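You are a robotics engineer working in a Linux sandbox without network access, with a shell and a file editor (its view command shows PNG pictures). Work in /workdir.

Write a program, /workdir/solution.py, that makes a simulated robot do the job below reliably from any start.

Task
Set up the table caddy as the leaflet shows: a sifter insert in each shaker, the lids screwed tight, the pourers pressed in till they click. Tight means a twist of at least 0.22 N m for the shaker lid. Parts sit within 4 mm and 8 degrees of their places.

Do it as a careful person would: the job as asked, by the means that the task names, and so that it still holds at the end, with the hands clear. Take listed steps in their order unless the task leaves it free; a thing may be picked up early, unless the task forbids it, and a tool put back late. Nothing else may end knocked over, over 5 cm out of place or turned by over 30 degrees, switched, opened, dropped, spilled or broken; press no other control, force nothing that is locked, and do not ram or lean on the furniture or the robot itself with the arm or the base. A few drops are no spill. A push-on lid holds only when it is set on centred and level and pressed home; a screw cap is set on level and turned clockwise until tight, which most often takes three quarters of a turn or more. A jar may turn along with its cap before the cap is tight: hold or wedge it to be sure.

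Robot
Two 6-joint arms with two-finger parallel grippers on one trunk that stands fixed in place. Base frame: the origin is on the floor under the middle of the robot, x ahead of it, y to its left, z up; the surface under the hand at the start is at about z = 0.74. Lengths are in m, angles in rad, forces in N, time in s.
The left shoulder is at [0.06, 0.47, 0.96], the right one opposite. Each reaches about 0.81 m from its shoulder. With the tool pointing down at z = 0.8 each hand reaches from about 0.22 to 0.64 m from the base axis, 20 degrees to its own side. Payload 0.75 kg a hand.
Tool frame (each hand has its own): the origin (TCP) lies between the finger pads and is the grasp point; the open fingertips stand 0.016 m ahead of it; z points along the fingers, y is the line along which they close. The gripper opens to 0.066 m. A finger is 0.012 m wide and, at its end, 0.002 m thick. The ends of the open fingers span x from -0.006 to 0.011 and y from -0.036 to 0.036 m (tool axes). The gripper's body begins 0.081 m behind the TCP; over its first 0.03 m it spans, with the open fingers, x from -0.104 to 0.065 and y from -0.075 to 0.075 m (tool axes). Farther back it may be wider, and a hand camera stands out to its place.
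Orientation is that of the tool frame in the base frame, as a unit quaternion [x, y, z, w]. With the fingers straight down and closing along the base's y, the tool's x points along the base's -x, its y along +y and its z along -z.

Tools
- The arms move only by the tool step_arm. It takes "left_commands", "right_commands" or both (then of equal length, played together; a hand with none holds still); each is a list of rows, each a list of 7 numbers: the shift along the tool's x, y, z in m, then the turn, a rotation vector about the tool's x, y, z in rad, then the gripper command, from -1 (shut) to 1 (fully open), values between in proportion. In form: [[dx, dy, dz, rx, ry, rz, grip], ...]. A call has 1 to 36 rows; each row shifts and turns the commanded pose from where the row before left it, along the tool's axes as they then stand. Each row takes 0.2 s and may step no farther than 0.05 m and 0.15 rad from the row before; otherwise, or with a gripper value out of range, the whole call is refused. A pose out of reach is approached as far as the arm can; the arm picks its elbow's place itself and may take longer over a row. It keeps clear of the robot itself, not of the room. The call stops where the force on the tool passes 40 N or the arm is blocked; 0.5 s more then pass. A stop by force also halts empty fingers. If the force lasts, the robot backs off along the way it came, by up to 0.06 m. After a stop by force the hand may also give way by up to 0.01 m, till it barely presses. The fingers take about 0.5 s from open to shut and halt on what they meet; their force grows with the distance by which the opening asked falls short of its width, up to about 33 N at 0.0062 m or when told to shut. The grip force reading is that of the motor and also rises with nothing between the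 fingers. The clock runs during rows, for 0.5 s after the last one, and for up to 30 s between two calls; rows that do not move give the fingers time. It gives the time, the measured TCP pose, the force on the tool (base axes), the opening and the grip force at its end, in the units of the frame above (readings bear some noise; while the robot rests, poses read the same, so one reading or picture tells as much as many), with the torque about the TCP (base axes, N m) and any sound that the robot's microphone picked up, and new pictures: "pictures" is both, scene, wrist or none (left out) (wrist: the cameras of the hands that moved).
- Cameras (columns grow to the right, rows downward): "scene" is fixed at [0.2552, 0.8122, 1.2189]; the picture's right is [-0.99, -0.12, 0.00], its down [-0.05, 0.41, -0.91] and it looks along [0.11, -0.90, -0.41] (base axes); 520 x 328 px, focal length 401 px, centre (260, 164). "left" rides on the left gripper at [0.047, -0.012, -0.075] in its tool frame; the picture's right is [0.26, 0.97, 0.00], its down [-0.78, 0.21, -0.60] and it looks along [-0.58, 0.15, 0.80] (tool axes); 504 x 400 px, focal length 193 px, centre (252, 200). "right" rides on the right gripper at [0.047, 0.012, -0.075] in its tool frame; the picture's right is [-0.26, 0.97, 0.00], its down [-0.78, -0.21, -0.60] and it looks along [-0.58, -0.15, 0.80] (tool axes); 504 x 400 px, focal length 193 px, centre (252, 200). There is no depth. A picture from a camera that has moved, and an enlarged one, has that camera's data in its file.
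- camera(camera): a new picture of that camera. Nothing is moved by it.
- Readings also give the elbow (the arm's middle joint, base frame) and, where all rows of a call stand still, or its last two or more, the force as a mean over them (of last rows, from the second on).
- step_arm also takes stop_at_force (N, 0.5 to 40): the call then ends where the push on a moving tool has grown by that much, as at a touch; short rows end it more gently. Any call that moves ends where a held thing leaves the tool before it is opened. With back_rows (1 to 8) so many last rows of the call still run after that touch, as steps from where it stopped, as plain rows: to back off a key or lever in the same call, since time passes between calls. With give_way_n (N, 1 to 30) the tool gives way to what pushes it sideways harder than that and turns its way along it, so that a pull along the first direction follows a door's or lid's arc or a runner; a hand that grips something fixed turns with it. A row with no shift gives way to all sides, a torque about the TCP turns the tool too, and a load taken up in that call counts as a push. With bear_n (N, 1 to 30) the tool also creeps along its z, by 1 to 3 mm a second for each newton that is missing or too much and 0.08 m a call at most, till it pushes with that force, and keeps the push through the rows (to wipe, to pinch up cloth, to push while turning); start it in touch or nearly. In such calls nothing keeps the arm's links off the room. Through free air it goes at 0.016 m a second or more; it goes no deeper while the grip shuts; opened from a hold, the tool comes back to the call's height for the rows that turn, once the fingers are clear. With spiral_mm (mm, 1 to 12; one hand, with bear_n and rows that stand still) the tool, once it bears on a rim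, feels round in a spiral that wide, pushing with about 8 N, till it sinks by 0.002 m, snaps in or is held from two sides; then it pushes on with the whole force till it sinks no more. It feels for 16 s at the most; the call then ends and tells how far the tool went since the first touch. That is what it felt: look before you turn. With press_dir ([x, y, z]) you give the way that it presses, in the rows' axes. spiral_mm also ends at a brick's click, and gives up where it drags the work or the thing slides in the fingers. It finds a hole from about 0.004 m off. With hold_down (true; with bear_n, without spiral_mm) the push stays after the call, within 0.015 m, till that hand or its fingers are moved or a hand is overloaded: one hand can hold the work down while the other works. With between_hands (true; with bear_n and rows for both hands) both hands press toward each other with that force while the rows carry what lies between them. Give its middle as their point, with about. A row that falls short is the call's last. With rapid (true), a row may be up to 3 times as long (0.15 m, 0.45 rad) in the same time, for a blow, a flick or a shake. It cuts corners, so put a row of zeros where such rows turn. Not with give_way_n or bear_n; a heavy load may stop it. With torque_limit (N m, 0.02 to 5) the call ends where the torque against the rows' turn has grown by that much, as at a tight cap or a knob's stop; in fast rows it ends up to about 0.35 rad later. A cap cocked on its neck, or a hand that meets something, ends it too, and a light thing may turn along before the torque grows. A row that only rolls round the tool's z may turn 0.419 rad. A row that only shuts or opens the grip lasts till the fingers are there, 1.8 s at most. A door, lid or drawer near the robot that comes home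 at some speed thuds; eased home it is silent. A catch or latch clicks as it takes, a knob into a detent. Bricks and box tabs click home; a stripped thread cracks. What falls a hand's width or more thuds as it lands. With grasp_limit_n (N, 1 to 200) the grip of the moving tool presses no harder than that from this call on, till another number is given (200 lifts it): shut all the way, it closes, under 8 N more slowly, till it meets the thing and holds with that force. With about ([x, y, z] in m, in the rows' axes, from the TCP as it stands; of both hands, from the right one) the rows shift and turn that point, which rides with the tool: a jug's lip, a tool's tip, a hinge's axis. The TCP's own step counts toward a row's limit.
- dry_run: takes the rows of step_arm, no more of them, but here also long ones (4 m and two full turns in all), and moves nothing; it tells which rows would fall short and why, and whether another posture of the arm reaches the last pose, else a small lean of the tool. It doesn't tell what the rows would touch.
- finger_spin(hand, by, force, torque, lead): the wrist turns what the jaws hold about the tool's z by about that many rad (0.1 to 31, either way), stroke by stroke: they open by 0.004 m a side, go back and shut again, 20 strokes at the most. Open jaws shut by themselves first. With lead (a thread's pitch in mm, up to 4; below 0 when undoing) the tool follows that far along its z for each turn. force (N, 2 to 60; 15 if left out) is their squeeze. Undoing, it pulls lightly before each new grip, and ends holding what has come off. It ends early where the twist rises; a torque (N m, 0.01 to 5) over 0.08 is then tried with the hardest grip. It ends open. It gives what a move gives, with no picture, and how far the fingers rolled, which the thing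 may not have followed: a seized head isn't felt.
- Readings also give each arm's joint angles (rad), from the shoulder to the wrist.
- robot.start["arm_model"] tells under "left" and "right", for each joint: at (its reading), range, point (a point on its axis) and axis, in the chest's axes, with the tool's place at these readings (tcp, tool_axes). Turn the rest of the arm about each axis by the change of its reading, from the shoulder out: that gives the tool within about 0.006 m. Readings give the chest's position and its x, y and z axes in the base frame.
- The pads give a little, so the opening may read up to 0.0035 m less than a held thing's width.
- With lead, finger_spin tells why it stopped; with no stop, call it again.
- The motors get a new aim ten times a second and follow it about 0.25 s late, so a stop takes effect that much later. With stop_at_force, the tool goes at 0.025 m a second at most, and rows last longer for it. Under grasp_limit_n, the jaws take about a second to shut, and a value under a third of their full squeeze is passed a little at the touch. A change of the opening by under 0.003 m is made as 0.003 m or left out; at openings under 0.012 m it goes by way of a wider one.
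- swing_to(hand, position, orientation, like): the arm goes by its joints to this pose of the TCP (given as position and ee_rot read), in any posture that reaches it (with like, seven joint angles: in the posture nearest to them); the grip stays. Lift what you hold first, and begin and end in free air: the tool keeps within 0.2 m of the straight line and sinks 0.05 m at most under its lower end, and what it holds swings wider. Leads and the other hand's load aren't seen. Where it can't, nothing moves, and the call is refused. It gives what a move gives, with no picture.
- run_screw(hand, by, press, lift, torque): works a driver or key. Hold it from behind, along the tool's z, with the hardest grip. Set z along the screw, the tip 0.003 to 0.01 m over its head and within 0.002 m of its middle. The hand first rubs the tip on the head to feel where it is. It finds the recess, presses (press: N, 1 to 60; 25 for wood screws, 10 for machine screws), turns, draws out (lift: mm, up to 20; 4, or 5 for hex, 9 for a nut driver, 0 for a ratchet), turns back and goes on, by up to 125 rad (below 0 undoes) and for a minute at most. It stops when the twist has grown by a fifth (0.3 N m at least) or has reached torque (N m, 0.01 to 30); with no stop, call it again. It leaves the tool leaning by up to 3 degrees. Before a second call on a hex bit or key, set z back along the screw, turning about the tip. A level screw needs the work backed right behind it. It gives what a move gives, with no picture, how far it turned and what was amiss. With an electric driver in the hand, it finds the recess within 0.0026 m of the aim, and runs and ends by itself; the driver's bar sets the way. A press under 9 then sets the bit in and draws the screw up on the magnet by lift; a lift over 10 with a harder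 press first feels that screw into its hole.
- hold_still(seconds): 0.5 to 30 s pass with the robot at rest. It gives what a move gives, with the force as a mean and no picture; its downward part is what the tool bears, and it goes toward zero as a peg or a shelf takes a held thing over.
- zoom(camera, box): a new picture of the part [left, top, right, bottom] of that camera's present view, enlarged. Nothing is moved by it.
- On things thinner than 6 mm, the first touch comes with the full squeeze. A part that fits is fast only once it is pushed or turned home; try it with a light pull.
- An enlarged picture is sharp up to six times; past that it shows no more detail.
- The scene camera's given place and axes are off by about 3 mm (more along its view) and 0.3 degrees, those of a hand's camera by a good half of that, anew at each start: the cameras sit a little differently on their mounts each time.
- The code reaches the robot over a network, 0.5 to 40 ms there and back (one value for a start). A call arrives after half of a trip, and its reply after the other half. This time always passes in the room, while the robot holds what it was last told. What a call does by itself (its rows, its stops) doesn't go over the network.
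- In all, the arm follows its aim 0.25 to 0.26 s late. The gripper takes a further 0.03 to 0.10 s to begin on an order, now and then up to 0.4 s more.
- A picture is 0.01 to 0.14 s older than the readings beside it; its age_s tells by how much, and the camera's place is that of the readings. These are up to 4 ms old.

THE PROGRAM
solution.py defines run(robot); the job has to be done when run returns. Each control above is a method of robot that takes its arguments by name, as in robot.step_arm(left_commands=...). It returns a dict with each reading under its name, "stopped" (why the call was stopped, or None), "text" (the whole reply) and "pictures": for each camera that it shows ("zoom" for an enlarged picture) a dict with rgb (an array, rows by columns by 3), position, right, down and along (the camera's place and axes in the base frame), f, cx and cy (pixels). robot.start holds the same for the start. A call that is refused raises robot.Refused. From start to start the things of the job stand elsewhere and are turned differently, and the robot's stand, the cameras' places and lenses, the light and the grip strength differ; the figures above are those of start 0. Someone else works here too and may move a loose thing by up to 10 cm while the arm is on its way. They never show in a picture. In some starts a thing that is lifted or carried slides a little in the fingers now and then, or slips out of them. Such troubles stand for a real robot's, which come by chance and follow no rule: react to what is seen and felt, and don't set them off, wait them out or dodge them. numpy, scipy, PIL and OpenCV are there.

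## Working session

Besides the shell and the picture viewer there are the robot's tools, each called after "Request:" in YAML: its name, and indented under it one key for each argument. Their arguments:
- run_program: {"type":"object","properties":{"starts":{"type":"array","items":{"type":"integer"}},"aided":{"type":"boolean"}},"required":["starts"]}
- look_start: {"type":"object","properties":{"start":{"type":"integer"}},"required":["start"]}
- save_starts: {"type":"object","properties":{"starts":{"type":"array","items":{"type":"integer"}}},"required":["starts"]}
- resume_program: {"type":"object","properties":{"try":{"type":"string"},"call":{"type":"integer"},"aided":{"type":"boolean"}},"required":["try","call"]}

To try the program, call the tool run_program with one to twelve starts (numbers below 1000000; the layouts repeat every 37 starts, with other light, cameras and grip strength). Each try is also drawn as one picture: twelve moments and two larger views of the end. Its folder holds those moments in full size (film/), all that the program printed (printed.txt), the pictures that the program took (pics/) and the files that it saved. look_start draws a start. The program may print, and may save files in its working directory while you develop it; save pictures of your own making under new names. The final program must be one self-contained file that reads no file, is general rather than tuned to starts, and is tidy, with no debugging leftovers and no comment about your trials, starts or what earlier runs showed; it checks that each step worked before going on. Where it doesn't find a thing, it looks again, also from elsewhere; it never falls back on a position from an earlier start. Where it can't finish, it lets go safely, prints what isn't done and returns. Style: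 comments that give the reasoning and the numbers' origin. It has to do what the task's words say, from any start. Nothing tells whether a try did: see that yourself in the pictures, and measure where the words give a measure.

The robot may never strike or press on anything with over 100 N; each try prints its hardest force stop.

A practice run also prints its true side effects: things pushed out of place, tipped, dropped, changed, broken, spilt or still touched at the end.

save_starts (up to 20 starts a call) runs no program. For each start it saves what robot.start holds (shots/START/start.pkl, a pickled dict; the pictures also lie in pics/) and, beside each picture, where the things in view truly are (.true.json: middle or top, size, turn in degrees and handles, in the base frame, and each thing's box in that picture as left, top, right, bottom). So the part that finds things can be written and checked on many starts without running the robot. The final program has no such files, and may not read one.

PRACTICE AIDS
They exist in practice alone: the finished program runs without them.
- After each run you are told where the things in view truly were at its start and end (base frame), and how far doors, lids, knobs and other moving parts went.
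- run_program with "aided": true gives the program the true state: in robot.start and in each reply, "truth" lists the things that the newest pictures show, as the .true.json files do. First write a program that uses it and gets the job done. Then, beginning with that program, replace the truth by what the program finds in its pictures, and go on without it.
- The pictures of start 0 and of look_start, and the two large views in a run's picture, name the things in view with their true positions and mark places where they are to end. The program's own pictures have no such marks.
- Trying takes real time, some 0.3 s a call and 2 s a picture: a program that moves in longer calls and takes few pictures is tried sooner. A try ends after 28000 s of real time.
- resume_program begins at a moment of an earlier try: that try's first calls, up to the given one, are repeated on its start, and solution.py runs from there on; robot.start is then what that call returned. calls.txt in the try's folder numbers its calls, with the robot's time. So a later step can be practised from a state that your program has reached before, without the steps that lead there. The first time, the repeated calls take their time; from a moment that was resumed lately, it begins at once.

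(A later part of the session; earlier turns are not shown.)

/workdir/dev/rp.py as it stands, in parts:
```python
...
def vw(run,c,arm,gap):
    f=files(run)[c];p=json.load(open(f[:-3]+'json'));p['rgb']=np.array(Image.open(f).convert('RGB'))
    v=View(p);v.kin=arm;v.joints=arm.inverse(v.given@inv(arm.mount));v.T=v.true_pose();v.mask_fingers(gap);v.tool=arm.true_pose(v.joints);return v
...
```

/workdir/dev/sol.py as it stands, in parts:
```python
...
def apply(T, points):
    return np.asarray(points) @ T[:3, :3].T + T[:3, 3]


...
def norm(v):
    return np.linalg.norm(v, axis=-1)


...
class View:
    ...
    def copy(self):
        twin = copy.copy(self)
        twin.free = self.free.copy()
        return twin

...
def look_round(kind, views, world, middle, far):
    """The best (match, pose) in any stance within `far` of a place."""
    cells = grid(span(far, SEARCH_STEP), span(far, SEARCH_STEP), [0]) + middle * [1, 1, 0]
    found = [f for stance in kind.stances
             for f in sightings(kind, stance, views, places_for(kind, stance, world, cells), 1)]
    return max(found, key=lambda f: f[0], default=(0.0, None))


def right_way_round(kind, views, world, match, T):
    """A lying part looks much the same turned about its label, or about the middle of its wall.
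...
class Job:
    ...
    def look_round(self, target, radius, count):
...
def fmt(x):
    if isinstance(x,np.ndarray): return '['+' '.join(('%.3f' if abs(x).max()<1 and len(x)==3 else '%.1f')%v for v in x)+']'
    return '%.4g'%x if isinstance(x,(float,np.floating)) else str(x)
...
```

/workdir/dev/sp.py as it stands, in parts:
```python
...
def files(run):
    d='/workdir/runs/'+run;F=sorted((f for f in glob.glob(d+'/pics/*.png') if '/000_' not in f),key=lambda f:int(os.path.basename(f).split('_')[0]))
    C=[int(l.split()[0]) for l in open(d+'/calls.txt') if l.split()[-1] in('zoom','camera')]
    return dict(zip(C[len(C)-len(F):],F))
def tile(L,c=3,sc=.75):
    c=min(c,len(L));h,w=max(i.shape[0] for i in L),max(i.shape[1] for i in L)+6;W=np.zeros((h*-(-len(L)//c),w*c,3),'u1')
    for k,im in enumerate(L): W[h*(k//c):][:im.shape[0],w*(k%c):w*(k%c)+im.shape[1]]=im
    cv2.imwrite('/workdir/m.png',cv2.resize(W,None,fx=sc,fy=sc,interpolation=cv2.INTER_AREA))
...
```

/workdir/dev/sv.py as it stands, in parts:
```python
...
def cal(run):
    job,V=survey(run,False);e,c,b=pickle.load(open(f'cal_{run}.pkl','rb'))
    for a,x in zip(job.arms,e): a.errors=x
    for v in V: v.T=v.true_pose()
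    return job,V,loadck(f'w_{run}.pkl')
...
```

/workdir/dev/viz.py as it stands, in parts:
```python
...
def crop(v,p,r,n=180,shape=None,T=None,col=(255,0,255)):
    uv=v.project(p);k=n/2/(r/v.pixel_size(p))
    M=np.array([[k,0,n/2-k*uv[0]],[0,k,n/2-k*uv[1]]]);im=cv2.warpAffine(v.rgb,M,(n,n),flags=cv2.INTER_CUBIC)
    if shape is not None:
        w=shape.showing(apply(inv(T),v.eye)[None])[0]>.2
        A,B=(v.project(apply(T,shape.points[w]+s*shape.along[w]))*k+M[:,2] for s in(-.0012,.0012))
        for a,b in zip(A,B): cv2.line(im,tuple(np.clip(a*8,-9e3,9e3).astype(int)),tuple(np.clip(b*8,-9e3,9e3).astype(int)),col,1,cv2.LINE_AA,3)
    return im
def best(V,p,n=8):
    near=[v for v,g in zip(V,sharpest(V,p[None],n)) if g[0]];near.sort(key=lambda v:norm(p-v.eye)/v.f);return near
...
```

View /workdir/m.png

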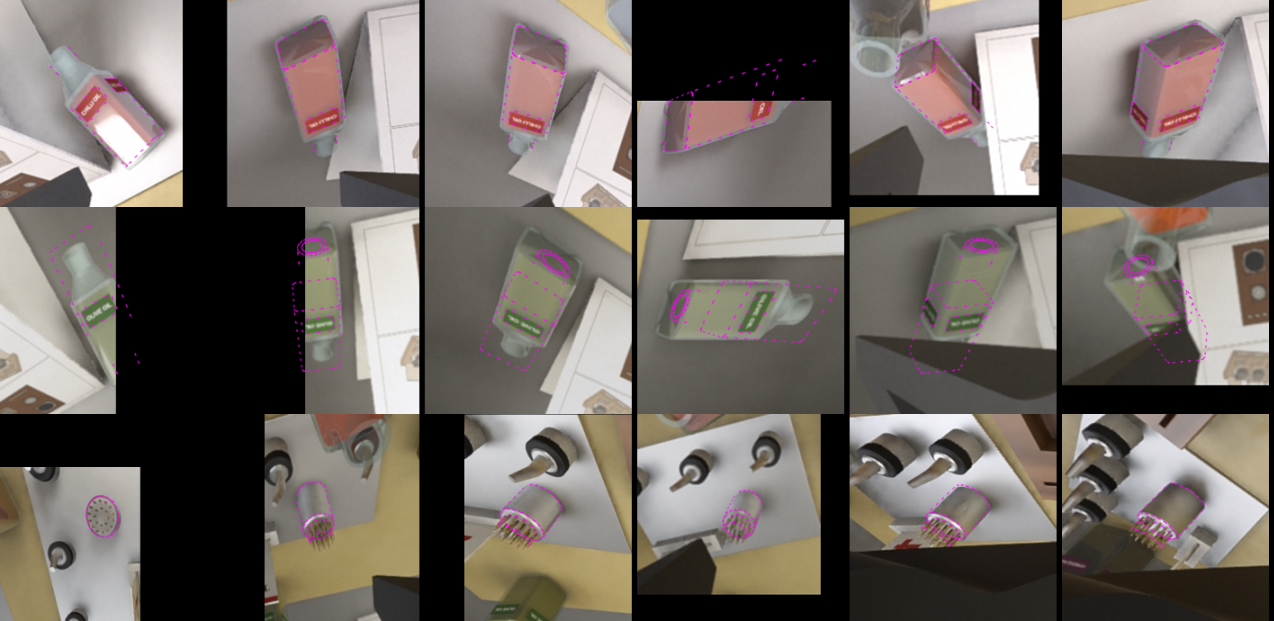

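```bash
cd /workdir/dev; export OMP_NUM_THREADS=1 OPENBLAS_NUM_THREADS=1; sed -n 3,22p ../runs/042_start139/log.txt | cut -c1-130; grep -c "caddy wide" ../runs/042*/log.txt | cut -d_ -f2 | tr '\n' ' '; python3 - <<'E'
from sv import *
L=[]
for run,p,k in(('042_start138',(.606,.126,.795),'oregano'),('042_start138',(.494,-.6,.768),'olive oil'),('042_start135',(.45,-.574,.764),'olive oil')):
    job,V,W=cal(run);k=KN[k];p=np.array(p);m,T=right_way_round(k,V,W,*look_round(k,V,W,p,.021));print(m,fmt(apply(T,k.middle)),fmt(T[:3,2]))
    L+=[crop(v,p,.075,200,k.shape,T)[...,::-1].copy() for v in best(V,p,8)[:8]]
    for q in W.parts:
        if norm(q.middle-p)<.06: print('  near',q.kind.name,q.match,fmt(q.middle))
run='042_start135';job,V,W=cal(run)
L+=[crop(vw(run,c,job.arms[0],.066),np.array((.596,.156,.788)),.075,200)[...,::-1].copy() for c in [c for c in files(run) if 222<c<250][::3][:4]]
L+=[cv2.resize(cv2.imread(files(run)[c]),(200,200)) for c in [c for c in files(run) if 208<c<222]]
tile(L,8,.85)
E
awk '$1>=208 && $1<=226' ../runs/042_start135/log.txt | cut -c1-130
```

```text
3 4 way 1 [1.0]
8 8 way 1 [1.0]
13 11 way 1 [1.0]
18 14 way 1 [1.0]
23 16 way 1 [1.0]
28 19 way 1 [1.0]
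33 22 way 1 [1.0]
38 25 way 1 [1.0]
43 28 way 1 [1.0]
48 31 way 1 [1.0]
53 34 way 1 [1.0]
58 37 way 1 [1.0]
63 39 way 1 [1.0]
68 42 way 1 [1.0]
73 45 way 1 [1.0]
78 49 way 1 [1.0]
83 52 way 1 [1.0]
84 57 way 1 [1.0]
89 60 way 1 [1.0]
94 63 way 1 [1.0]
start135/log.txt:1 start136/log.txt:0 start137/log.txt:0 start138/log.txt:1 start139/log.txt:1 start140/log.txt:0 start141/log.txt:0 start142/log.txt:0 start143/log.txt:0 start144/log.txt:0 start145/log.txt:1 start146/log.txt:0 0.38241646212426045 [0.607 0.122 0.794] [-0.000 0.000 1.000]
0.47787195574397273 [0.494 -0.599 0.769] [-0.037 -0.999 0.000]
  near oregano 0.41877326075472154 [0.494 -0.607 0.769]
0.4804879767197952 [0.449 -0.566 0.765] [0.032 -0.999 0.000]
208 182 AGAIN 0.6716 [-0.6 0.2 0.9 -0.3 -0.2 -0.6]
208 182 ck cpu 21
208 182 LEG oregano left 0.16 0.045 0.044 0.45 [0.596 0.176 0.796] oregano [0.485 0.019 0.762]
208 182 way 1 [1.0]
209 189 way 1 [1.0]
212 193 confirm oregano 0.4961 [-2.1 0.9 0.6 -0.0 -0.0 0.7]
215 196 confirm oregano 0.5 [0.7 -0.3 -0.9 0.0 0.0 -1.6]
217 198 at [-0.1 -1.2 -0.2 0.3 0.2 0.1]
219 200 grip 0.0445 0.045 [1.2 -1.6 0.2 -0.6 -0.1 -0.3]
220 202 way 3 [1.0, 1.0, 1.0]
222 204 !! step_arm stopped in row 1 (left hand): the held thing left the tool; the commanded pose is now the measured one None
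222 204 TROUBLE stopped in row 1 (left hand): the held thing left the tool; the commanded pose is now the measured one
224 205 way 1 [1.0]
```

View /workdir/m.png

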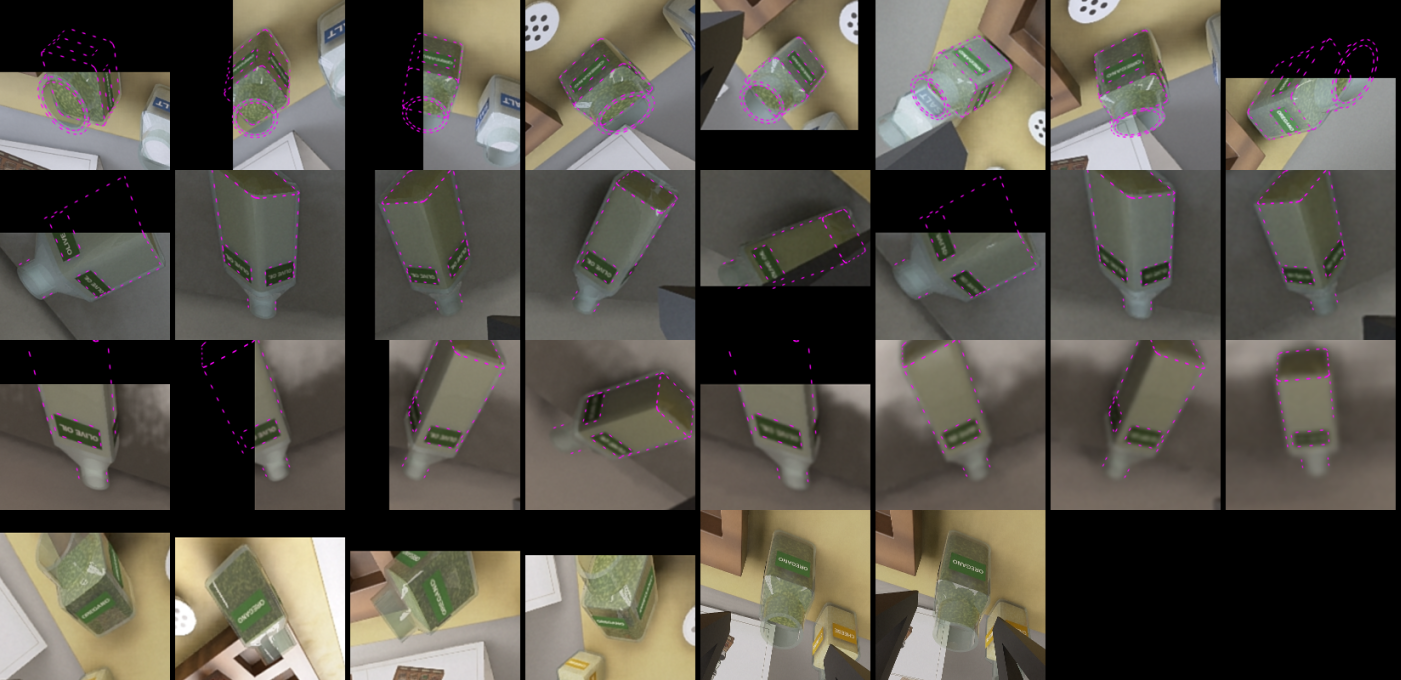

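```bash
cd /workdir; wc -l src/*; ls runs | tail -20
```

```text
   114 src/10_geometry.py
    80 src/20_kinematics.py
   191 src/25_arm.py
   142 src/30_views.py
   189 src/40_calibration.py
   264 src/50_shapes.py
    74 src/55_kinds.py
   164 src/58_world.py
   191 src/60_finding.py
    92 src/61_watching.py
   147 src/62_hand.py
    57 src/63_routes.py
   260 src/64_planning.py
   550 src/70_job.py
  2515 total
040_start131
040_start132
040_start133
040_start134
041_start124
041_start126
041_start127
041_start129
042_start135
042_start136
042_start137
042_start138
042_start139
042_start140
042_start141
042_start142
042_start143
042_start144
042_start145
042_start146
```

```bash
cd /workdir; cat src/70_*.py
```

```text
# ---------------------------------------------------------------- the job
# Where each hand looks from: x, y counted outward, z, then its yaw, lean and the lean's heading.
# All of them are 0.1 m or more above the tallest part, and show each spot from several sides.
SURVEY = [(0.46, 0.30, 1.03, -1.4, 0, 0), (0.44, 0.12, 0.99, -0.7, 0.2, 0.8), (0.33, 0.16, 1.05, 0, 0, 0),
          (0.27, 0.28, 1.0, 0, 0.5, 0), (0.33, 0.45, 1.0, -1.0, 0.5, -1.0), (0.45, 0.46, 1.0, -1.7, 0.4, -1.7),
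          (0.55, 0.46, 1.0, -0.9, 0.5, -0.9), (0.52, 0.48, 1.02, 0, 0.3, 0), (0.56, 0.29, 1.0, 0, 0.45, 0),
          (0.48, 0.13, 1.0, 0, 0.4, 0), (0.52, 0.22, 1.0, 0.9, 0.45, 0.9), (0.36, 0.12, 1.0, 1.0, 0.5, 1.0),
          (0.33, 0.05, 0.98, 0.4, 0.4, 0.3), (0.42, 0.10, 0.99, 1.3, 0.25, 1.5), (0.47, 0.08, 0.98, 2.5, 0.45, 0.5),
          (0.63, 0.31, 1.0, 2.8, 0.3, 0.2)]
PARKING = (0.25, 0.48, 1.08)
# N m. Brisk strokes end at SNUG; a slow push then has to reach the 0.22 asked for, with a margin.
SNUG, TIGHT = 0.2, 0.26
THREAD_PITCH, THREAD_LENGTH = 0.003, 0.006  # a lid takes two turns
TAPS = np.array([0, 1, -1, 2, -2, 0.5, -0.5, 3, -3]) * 0.0012  # the slot is 1.5 mm wider than the card
POURER_PLAY = 0.004  # a loose pourer stands this far above its place


class Mishap(Exception):
    """Something was not as planned. What has been learnt is in the world, to plan anew from."""


class Job:
    def __init__(self, robot):
        self.arms = [Arm(robot, name) for name in ("left", "right")]
        self.world, self.surveys, self.looked_again = None, 0, False
        self.lost = self.trouble = None  # a part to search for, and what last went wrong

    # -------- moving through free air

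    def move(self, arm, goal):
        if arm.adrift:
            arm.fix_aim()
        way = [(goal, 1.0)]
        if self.world:
            body = hand_points(max(arm.opening, arm.gap))
            if arm.load:
                body = np.vstack([body, apply(inv(arm.hold), body_points(arm.load.kind))])
            way = route(arm, self.world.heights(arm.load), arm.goal, goal, body)
        note("way", len(way), [s for _, s in way])  #D
        for T, speed in way:
            arm.travel(T, speed)

    def park(self, arm):
        T = side_pose(arm, *PARKING)
        if norm(between(arm.goal, T)) > 0.05:
            self.move(arm, T)

    def go(self, arm, goal):
        self.park(next(other for other in self.arms if other is not arm))
        self.move(arm, goal)

    # -------- finding things

    def wide_look(self, arm, T):
        """The whole picture, and its upper quarters enlarged: the fingers fill the lower ones."""
        arm.opening = FULL_GAP
        self.go(arm, T)
        arm.rest()
        return [arm.look(), arm.look((0, 0, 0.5, 0.5)), arm.look((0.5, 0, 1, 0.5))]

    def survey(self):
        """The board lies to the right of the robot's middle, so the outer poses are shifted that way.
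        Each new survey turns the hands a little, to see what the last one could not."""
        turn, views = (0, -0.35, 0.35)[self.surveys % 3], []
        self.surveys += 1
        for arm, (x, y, z, yaw, *lean) in itertools.product(self.arms, SURVEY):
            T = side_pose(arm, x, y + 0.03 * arm.side * (y > 0.2), z, yaw + turn, *lean)
            if not turn or np.isfinite(strain(arm, T)):
                views += self.wide_look(arm, T)
        return views

    def look_round(self, target, radius, count):
        views = []
        for arm, T in viewpoints(self.arms, self.world.heights(), target, count, 0.17 + 0.5 * radius):
            arm.opening = FULL_GAP
            self.go(arm, T)
            arm.rest()
            views.append(arm.look_at(target, radius))
        return views

    def get_to_know(self):
        for arm in self.arms:
            arm.errors = np.zeros_like(arm.errors)
        views = self.survey()
        found = calibrate(views[::3], self.arms)
        if found is None:
            raise Mishap("the caddy is not to be seen")
        for view in views:
            view.T = view.true_pose()
        world = World(found[1], found[0])
        world.tray, world.leaflet = find_tray(views[::3], world), find_leaflet(views[::3], world)
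        if world.tray is None:
            raise Mishap("the tray is not to be seen")
        self.world = world
        self.complete(views)

    def complete(self, views):
        """Finds the parts that are lacking in a survey, with a closer look at faint sightings."""
        world = self.world
        known, world.doubts = list(world.parts), []
        for match, kind, middle in find_parts(views, world)[:6]:
            if kind in world.lacking:
                note("faint", kind.name, match, middle)  #D
                closer = self.look_round(middle, 0.07, 3)
                find_parts(closer, world, middle, 0.03)
                views = views + closer
        find_parts(views, world, share=0.8)  # the likeliest place will do now; the hand looks before it grips
        world.holders += [(p.kind, p.pose) for p in world.of(*HOLDERS) if p not in known and p.pose[2, 2] > 0.99]
        note("found", len(world.parts), [k.name for k in world.lacking])  #D

    def search(self, part):
        """For a part that is not where it was: first nearby, as it may have been moved by 0.1 m."""
        world = self.world
        world.parts.remove(part)
        known, middle = list(world.parts), np.r_[part.middle[:2], BOARD_Z + 0.02]
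        world.doubts = [level(ring(0.14) + middle[:2], BOARD_Z + part.kind.height)]
        views = [view for arm, T in viewpoints(self.arms, world.heights(), middle + UP * part.kind.height, 4)
                 for view in self.wide_look(arm, T)]
        world.doubts = []
        find_parts(views, world, middle, 0.16)
        if part.kind in world.lacking:
            self.complete(self.survey())
        for found in world.of(part.kind):
            if found not in known:
                note("REFOUND", found.kind.name, found.middle, found.middle - part.middle, found.pose[2, 2])  #D
                if norm(found.middle - part.middle) < 0.01:
                    found.trusted, found.failed = True, part.failed

    # -------- close looks

    def close_look(self, arm, part):
        arm.rest()
        return [arm.look_at(part.middle, part.kind.radius + 0.012)]

    def close_looks(self, arm, part):
        """The card stands edge-on to the hand that grips it, so it is also seen from either side."""
        here, views = arm.goal, []
        if part.kind is CARD:
            poses = here @ pose([[0, 0.08, 0], [0, -0.08, 0]])
            for T in poses[np.isfinite(effort(arm, self.world.heights(), poses, arm.opening))]:
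                self.move(arm, T)
                views += self.close_look(arm, part)
            self.move(arm, here)
        return views + self.close_look(arm, part)

    def confirm(self, part, views):
        """Measures a part anew from close by."""
        match, T = locate_part(self.world, part, views)
        note("confirm", part.kind.name, match, between(part.pose, T) * DEG)  #D
        if match > 0.6 * part.kind.sure:
            part.pose = T
        elif not (part.trusted or self.world.on_caddy(part.pose)):
            self.lost = part
            raise Mishap(f"the {part.kind.name} has moved")

    def check_hold(self, arm):
        """Measures how the part lies in the fingers. Returns whether it has slid or pivoted."""
        part, before = arm.load, arm.hold
        arm.rest()
        if arm.gap < NO_GAP:
            raise Mishap(f"the {part.kind.name} has slipped out")
        view = arm.look_at(apply(arm.load_pose, part.kind.middle), part.kind.radius + 0.012)
        match, hold = locate_held(arm, view)
        note("held", match, between(inv(arm.hold), inv(hold)) * DEG, arm.gap)  #D
        if match > 0.7 * part.kind.sure:
            arm.hold = hold
        part.pose = arm.load_pose
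        change = between(before, arm.hold)
        return norm(change[:3]) > 0.005 or norm(change[3:]) > 0.12

    def sight(self, arm, T):
        """Measures the caddy anew. Returns a pose that rides on it, as it lies for this arm."""
        world, local = self.world, inv(self.world.caddy) @ T
        arm.rest()
        views = [arm.look()]
        match, caddy = locate_caddy(world, views, T[:3, 3])
        note("caddy", match, between(T, caddy @ local) * DEG)  #D
        if match < 0.4:
            match, caddy = max((match + 0.1, caddy), find_caddy(world, views, T[:3, 3]), key=lambda f: f[0])
            note("caddy wide", match, between(T, caddy @ local) * DEG)  #D
        if match < 0.35:
            return T
        world.move_caddy(caddy)
        if norm((caddy @ local - T)[:3, 3]) > 0.02:
            raise Mishap("the caddy has moved")
        return caddy @ local

    def inspect(self, arm, part, doubtful=False):
        """Checks that a part sits in its place, to the task's 4 mm and 8 degrees. One picture may be
        off by as much, so a doubt is settled from three more sides. Returns its pose if it sits badly."""
        seen = copy.copy(part)
        seen.pose = self.sight(arm, part.pose)
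        match, error = seating_error(self.world, seen, self.close_looks(arm, part))
        note("SEATED", part.kind.name, part.seat.name, match, error * DEG)  #D
        if doubtful or match < 0.8 * part.kind.sure or norm(error[:3]) > 0.005 or norm(error[3:]) > 0.12:
            match, error = seating_error(self.world, part, self.look_round(part.middle, part.kind.radius + 0.02, 3))
            note("AGAIN", match, error * DEG)  #D
            if match < 0.5 * part.kind.sure:
                self.lost = part
                raise Mishap(f"the {part.kind.name} is not in its place")
            if norm(error[:3]) > 0.004 or norm(error[3:]) > 0.14:
                return nudged(pose(part.middle), error) @ pose(-part.middle) @ part.pose
        return None

    # -------- taking and putting

    def reach(self, arm, T, width):
        """The last stretch to a grasp, slowly; then the fingers shut. Returns the miss, in tool axes."""
        arm.engaged, arm.width = True, width
        arm.line(backed(T, 0.012), step=0.008)
        arm.trim()
        arm.line(T, step=0.005)
        miss = between(np.eye(4), inv(T) @ arm.pose)
        note("at", miss * DEG)  #D
        arm.grip(0)
        arm.rest()
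        note("grip", arm.gap, width, between(T, arm.pose) * DEG)  #D
        return miss

    def lift(self, arm):
        """Out of a holder or a pocket, which are 0.02 m deep at most."""
        arm.line(shifted(arm.goal, UP * 0.028), step=0.007)
        arm.engaged = False

    def let_go(self, arm):
        """The hand first stops pushing, so that it does not spring against the part as it opens."""
        arm.load = None
        arm.line(arm.pose)
        arm.grip(max(opening_for(arm.width), arm.opening))
        self.draw_back(arm)

    def draw_back(self, arm):
        T, arm.engaged = arm.goal, False
        arm.line(backed(T, 0.015), step=0.008)
        arm.line(backed(T, STAND_OFF), step=0.02)

    def aim_at(self, leg, views):
        """The tool's pose for a grasp, by close looks at the part."""
        part = leg.part
        self.confirm(part, views)
        T, heights = part.pose @ leg.taking, self.world.heights(part, *(part.seat.under if part.seat else []))
        room = effort(leg.arm, heights, T[None], leg.arm.opening, (0, 0.02, 0.045))
        if not np.isfinite(room) or norm(between(leg.arm.goal, T)[3:]) > 0.4:
            raise Mishap(f"the {part.kind.name} needs another grasp")
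        return T

    def fetch(self, leg):
        arm, part = leg.arm, leg.part
        arm.opening = leg.opening
        self.go(arm, backed(part.pose @ leg.taking, STAND_OFF))
        views = self.close_looks(arm, part)
        arm.line(backed(self.aim_at(leg, views), 0.03), step=0.015)
        arm.engaged, arm.width = True, leg.width
        arm.trim()
        T = self.aim_at(leg, views + self.close_look(arm, part))
        part.failed.append(T)  # until it is known to have worked
        miss = self.reach(arm, T, leg.width)
        if not grips(part.kind, leg.width, arm.gap):
            part.trusted = False
            raise Mishap(f"the fingers missed the {part.kind.name}")
        # The pads centre the part and square it; the rest of the hand's miss stays in the hold.
        arm.load, arm.hold, arm.taken_at = part, leg.hold @ nudged(np.eye(4), miss * [1, 0, 1, 0, 1, 0]), T
        part.seat, part.done, part.turned, part.failed, part.trusted = None, False, 0.0, [], False
        self.lift(arm)

    def set_down(self, arm, goal, anyhow=False):
        part = arm.load
        sunk = part.kind in HOLDERS or (self.world.on_caddy(goal) and goal[2, 3] < CADDY_Z - 0.01)
        self.go(arm, shifted(goal, UP * (0.025 + 0.02 * sunk)) @ arm.hold)
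        arm.trim()
        if not anyhow and self.check_hold(arm) and not self.has_room(arm, [goal]):
            raise Mishap(f"the {part.kind.name} has slid in the fingers")
        if self.world.on_caddy(goal):
            goal = self.sight(arm, goal)
        arm.engaged = True
        arm.line(shifted(goal, UP * (0.008 + 0.018 * sunk)) @ arm.hold, step=0.008)
        arm.trim()
        try:
            arm.line(shifted(goal, -UP * 0.002) @ arm.hold, step=0.004)
        except Stopped:
            pass  # it has landed early
        note("down", between(goal, arm.load_pose) * DEG)  #D
        part.pose = shifted(goal, (arm.load_pose - goal)[:3, 3] * [1, 1, 0])
        if 0.75 < goal[2, 2] < 0.9 and not anyhow:  # it rocks back about its lowest point
            low = min(apply(part.pose, part.kind.hull), key=lambda p: p[2])
            part.pose = pose(low, rot(unit(np.cross(goal[:3, 2], UP)) * np.arccos(goal[2, 2]))) @ pose(-low) @ part.pose
        self.let_go(arm)
        self.confirm(part, self.close_looks(arm, part))

    def has_room(self, arm, poses, *without):
        heights = self.world.heights(arm.load, *without)
        return np.isfinite(effort(arm, heights, np.array(poses) @ arm.hold, opening_for(arm.width))).all()

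    def set_aside(self, arm):
        """Frees a hand: with the part upright, or else tilted as it is held, or else back where it was."""
        part = arm.load
        heights = self.world.heights(part)
        held = arm.load_pose[:3, :3]
        for stance in (None, [R @ held for R in turned(2 * np.pi, 12)]):
            poses = put_downs(self.world, heights, part.kind, stance)
            if stance is None:
                count = round(2 * np.pi / part.kind.period) if part.kind.period else 12
                poses = np.vstack([poses @ pose(R=R) for R in turned(2 * np.pi, count)])
            cost = effort(arm, heights, poses @ arm.hold, opening_for(arm.width), (0, 0.03, STAND_OFF))
            if np.isfinite(cost).any():
                return self.set_down(arm, poses[(cost + 5 * norm(poses[:, :3, 3] - part.middle)).argmin()])
        self.set_down(arm, arm.taken_at @ inv(arm.hold), True)

    def ease_in(self, arm, seat, mouth):
        """Returns the mouth as it was felt if the part has gone in, else None."""
        inside, dip, past, upright = EASING[seat.kind][2:]
        way, deep = np.sign(inside), seat.depth - POURER_PLAY * (seat.kind is POURER)

        def at(share, slide, rise, aside=0.0):
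            return shifted(tipped(seat, arm, share, slide, rise, mouth), mouth[:3, 1] * aside) @ arm.hold

        def offset():
            return (arm.load_pose - mouth)[:3, 3]

        def dips(*poses):
            arm.line(*poses, step=0.004)
            note(" dip", between(arm.goal, arm.pose) * DEG, offset() @ mouth[:3, 1] * 1e3)  #D
            return arm.pose[2, 3] - arm.goal[2, 3] < 0.003

        arm.engaged = True
        arm.line(at(1, -inside, 0.006), step=0.006)
        arm.trim()
        if seat.kind is CARD:  # its slot is too narrow to be sure of, so the corner taps for it
            miss = 0.0
            for aside in TAPS:
                free, felt = dips(at(1, -inside, -dip / 2, aside - miss)), offset() @ mouth[:3, 1]
                if free and dips(at(1, -inside, -dip, aside - miss)):
                    break
                arm.line(at(1, -inside, 0.005, aside - miss), step=0.006)
                miss += (felt - aside) / 2
            else:
                return None
            mouth = shifted(mouth, mouth[:3, 1] * (offset() @ mouth[:3, 1]))
        else:
            dips(at(1, -inside, -dip))
        arm.line(at(1, way * past, -dip), step=0.002)
        arm.line(at(0, way * past * 0.6, -upright), step=0.003)
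        note(" up", offset() * 1e3)  #D
        # The wall has shown where the mouth is; the part goes down with a little play from it.
        mouth = shifted(mouth, offset() * [1, 1, 0] - low_side(seat, arm) * way * past * 0.35)
        for depth in sorted({min(deep, 0.011), deep}):  # a part that is caught is not forced
            T = shifted(mouth, -UP * depth)
            arm.line(T @ arm.hold, step=0.004)
            note(" in", offset() * 1e3, arm.reply[arm.name + "_ft_force"])  #D
            if -offset()[2] < depth - 0.0035 and seat.kind is not CARD:  # a turn to and fro frees it
                arm.line(*(T @ pose(R=rot_z(a)) @ arm.hold for a in (0.06, -0.06, 0)), step=0.004)
                note(" wiggle", offset() * 1e3)  #D
            if -offset()[2] < depth * 0.75 - 0.003:
                return None
        return mouth

    def click_home(self, arm, T):
        """A pourer snaps in at about 14 N. Returns whether it has."""
        for force in (4, 10, 16, 22, 28):
            clicked = arm.clicks
            try:
                arm.press(T, force)
            except Stopped:
                break
            note(" press", force, between(T, arm.pose) * DEG, arm.reply.get("heard"))  #D
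            if clicked:
                break
        return arm.clicks > 0

    def put_in(self, arm, seat, goal):
        part, turn = arm.load, inv(seat.pose) @ goal
        for attempt in range(3):
            hover = tipped(seat, arm, rise=0.022, mouth=seat.mouth @ turn) @ arm.hold
            if attempt:
                self.lift(arm)
                arm.line(hover, step=0.008)
            else:
                self.go(arm, hover)
            arm.trim()
            if self.check_hold(arm) and not self.has_room(arm, [seat.pose @ turn, tipped(seat, arm) @ turn], *seat.under):
                raise Mishap(f"the {part.kind.name} has slid in the fingers")
            arm.clicks = 0
            mouth = self.ease_in(arm, seat, self.sight(arm, seat.mouth @ turn))
            if mouth is not None:
                break
        else:
            raise Mishap(f"the {part.kind.name} does not go in")
        # A pourer that only waits here is still turned wrongly, and stays loose.
        part.done = part.kind is not POURER or bool(
            turn[0, 0] > 0.99 and self.click_home(arm, shifted(mouth, -UP * seat.depth) @ arm.hold))
        part.pose, part.seat = shifted(seat.pose @ turn, UP * POURER_PLAY * (not part.done)), seat
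        self.let_go(arm)
        astray = self.inspect(arm, part) if part.done else None
        if astray is not None and part.kind is not POURER:  # which would now lift its cruet along
            part.pose, part.done = astray, False
            raise Mishap(f"the {part.kind.name} sits badly")

    def tighten(self, lid):
        """Stroke by stroke; the square pocket keeps the shaker from turning along."""
        arm, holds = twist_plan(self.world, self.arms, lid)
        if arm is None:
            raise Mishap("no hand can turn the lid")
        stroke, push = np.arange(1, 2 * len(holds) - 1) * np.pi / 24, np.arange(1, 13) * np.pi / 96
        note("twist", arm.name, stroke[-1], holds[0, 2, 2])  #D

        def sunk(more):
            return min(THREAD_PITCH * (lid.turned + more) / (2 * np.pi), THREAD_LENGTH)

        def at(angle, more=0.0):
            return pose(top[:3, 3] - UP * sunk(more), rot_z(-angle) @ top[:3, :3]) @ holds[0]

        arm.opening = LID_OPENING
        self.go(arm, backed(lid.pose @ holds[0], STAND_OFF))
        top = shifted(self.sight(arm, lid.pose), UP * sunk(0))
        arm.engaged, arm.width = True, GRASPS[LID].width[0]
        arm.line(backed(at(0), 0.02), step=0.015)
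        arm.trim()
        arm.line(at(0), step=0.006)
        snug, snugs = False, 0
        while True:
            arm.trim()
            arm.grip(0)
            if not grips(LID, arm.width, arm.gap):
                raise Mishap("the fingers missed the lid")
            held = arm.pose
            stopped = arm.twist([at(a, a) for a in (push if snug else stroke)], TIGHT if snug else SNUG)
            angle = wrap(heading(at(0)[:, 1]) - heading(arm.pose[:, 1]) - 1) + 1
            drift = norm(((arm.pose - held) @ inv(holds[0]))[:2, 3])
            lid.pose = shifted(lid.pose, UP * (sunk(0) - sunk(angle)))
            lid.turned += angle
            note(" stroke", angle, lid.turned, snug, stopped, arm.gap, drift * 1e3, between(at(angle), arm.pose) * DEG, arm.reply[arm.name + "_torque"][2])  #D
            if drift > 0.012:
                raise Mishap("the lid drags the hand aside")
            arm.grip(LID_OPENING)
            # Weak fingers may slip before the slow push is felt; brisk strokes overshoot, and so do as well.
            snugs += stopped
            if (snug and stopped) or snugs > 3 or lid.turned > 7 * np.pi:
                break
            snug = stopped
            arm.line(*[at(a) for a in np.linspace(angle, 0, int(abs(angle) / 0.125) + 2)])
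        self.draw_back(arm)
        note("TIGHT", lid.turned, snugs)  #D
        lid.pose, lid.tight = shifted(lid.pose, UP * (sunk(0) - THREAD_LENGTH)), True
        doubtful = not 3 * np.pi < lid.turned < 6 * np.pi
        astray = self.inspect(arm, lid, doubtful)
        if doubtful and astray is not None:
            lid.pose, lid.done, lid.tight = astray, False, False
            raise Mishap("the lid has not taken the thread")

    def slide_caddy(self):
        plan = slide_plan(self.world, self.arms)
        if plan is None:
            return
        shift, arm, T, width = plan
        note("SLIDE", arm.name, shift, T[:3, 3])  #D
        arm.opening = opening_for(width)
        self.go(arm, backed(T, STAND_OFF))
        T = self.sight(arm, T)
        self.reach(arm, T, width)
        if not grips(None, width, arm.gap):
            raise Mishap("the fingers missed the caddy's wall")
        hold = inv(self.world.caddy) @ arm.pose
        goal = arm.pose[:3, 3] + shift
        for _ in range(3):  # the soft arm lags behind its aim
            miss = (goal - arm.pose[:3, 3]) * [1, 1, 0]
            if norm(miss) > 0.003:
                arm.line(shifted(arm.goal, miss), step=0.004)
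                self.world.move_caddy(arm.pose @ inv(hold))
                note(" slid", (goal - arm.pose[:3, 3]) * 1e3, arm.reply[arm.name + "_ft_force"])  #D
        self.let_go(arm)
        self.sight(arm, self.world.caddy)

    # -------- the whole

    def recover(self):
        """Frees the hands, and finds what has been lost."""
        for arm in self.arms:
            if arm.load:
                arm.grip(0)
                arm.load.pose = arm.load_pose
                if arm.gap < NO_GAP:
                    self.lost, arm.load = arm.load, None
            if arm.engaged:
                arm.engaged = False
                if arm.load:
                    self.lift(arm)
                else:
                    self.let_go(arm)
            if arm.load:
                self.set_aside(arm)
        if self.lost:
            part, self.lost = self.lost, None
            self.search(part)

    def advance(self, seats):
        """One move towards finishing these seats. Returns whether there was one."""
        world = self.world
        loose = [s.occupant for s in seats if s.filled and not s.finished]
        if loose:
            self.tighten(loose[0])
            return True
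        empty = [s for s in seats if not s.filled and (s.below is None or s.below.filled)]
        leg = Planner(world, self.arms).next_leg([(p, s) for s in empty for p in world.of(s.kind) if not p.done])
        if leg is None:
            if empty and not self.looked_again:  # a part may be lacking, or things may stand otherwise than known
                views, self.looked_again = self.survey(), True
                world.parts = [p for p in world.parts if world.on_caddy(p.pose) or p.kind not in [s.kind for s in empty]]
                self.complete(views)
                return True
            return False
        note("LEG", leg.part.kind.name, leg.arm.name, leg.cost, leg.width, apply(leg.hold, UP * PAD)[2], np.arctan2(-leg.hold[2, 0], -leg.hold[2, 2]), leg.part.middle, leg.seat and leg.seat.name, leg.goal[:3, 3])  #D
        self.fetch(leg)
        if leg.seat:
            self.put_in(leg.arm, leg.seat, leg.goal)
        else:
            self.set_down(leg.arm, leg.goal)
        return True

    def persist(self, times, action, *args):
        """Repeats an action while it has more to do or goes wrong, so many times at most."""
        for _ in range(times):
            try:
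                self.recover()
                checkpoint(self)  #D
                if not action(*args):
                    return
            except (Mishap, Stopped) as trouble:
                note("TROUBLE", str(trouble))  #D
                self.trouble = str(trouble)

    def work(self):
        if self.world is None:
            self.persist(3, self.get_to_know)
        for seats in self.world.steps if self.world else []:
            self.looked_again = False
            if seats[0].kind in (SHAKERS[0], POT) and not all(s.filled for s in seats):
                self.persist(2, self.slide_caddy)
            self.persist(4 * len(seats) + 6, self.advance, seats)
        for arm in self.arms:
            self.persist(3, self.park, arm)
        if self.world is None:
            print(f"Nothing is done: {self.trouble}.")
            return
        left = [s.name if s.below is None else f"{s.kind.name} of the {s.name}"
                for seats in self.world.steps for s in seats if not s.finished]
        print("Not done: " + ", ".join(left) + "." if left else "The caddy is set up.")


def run(robot):
    Job(robot).work()
```

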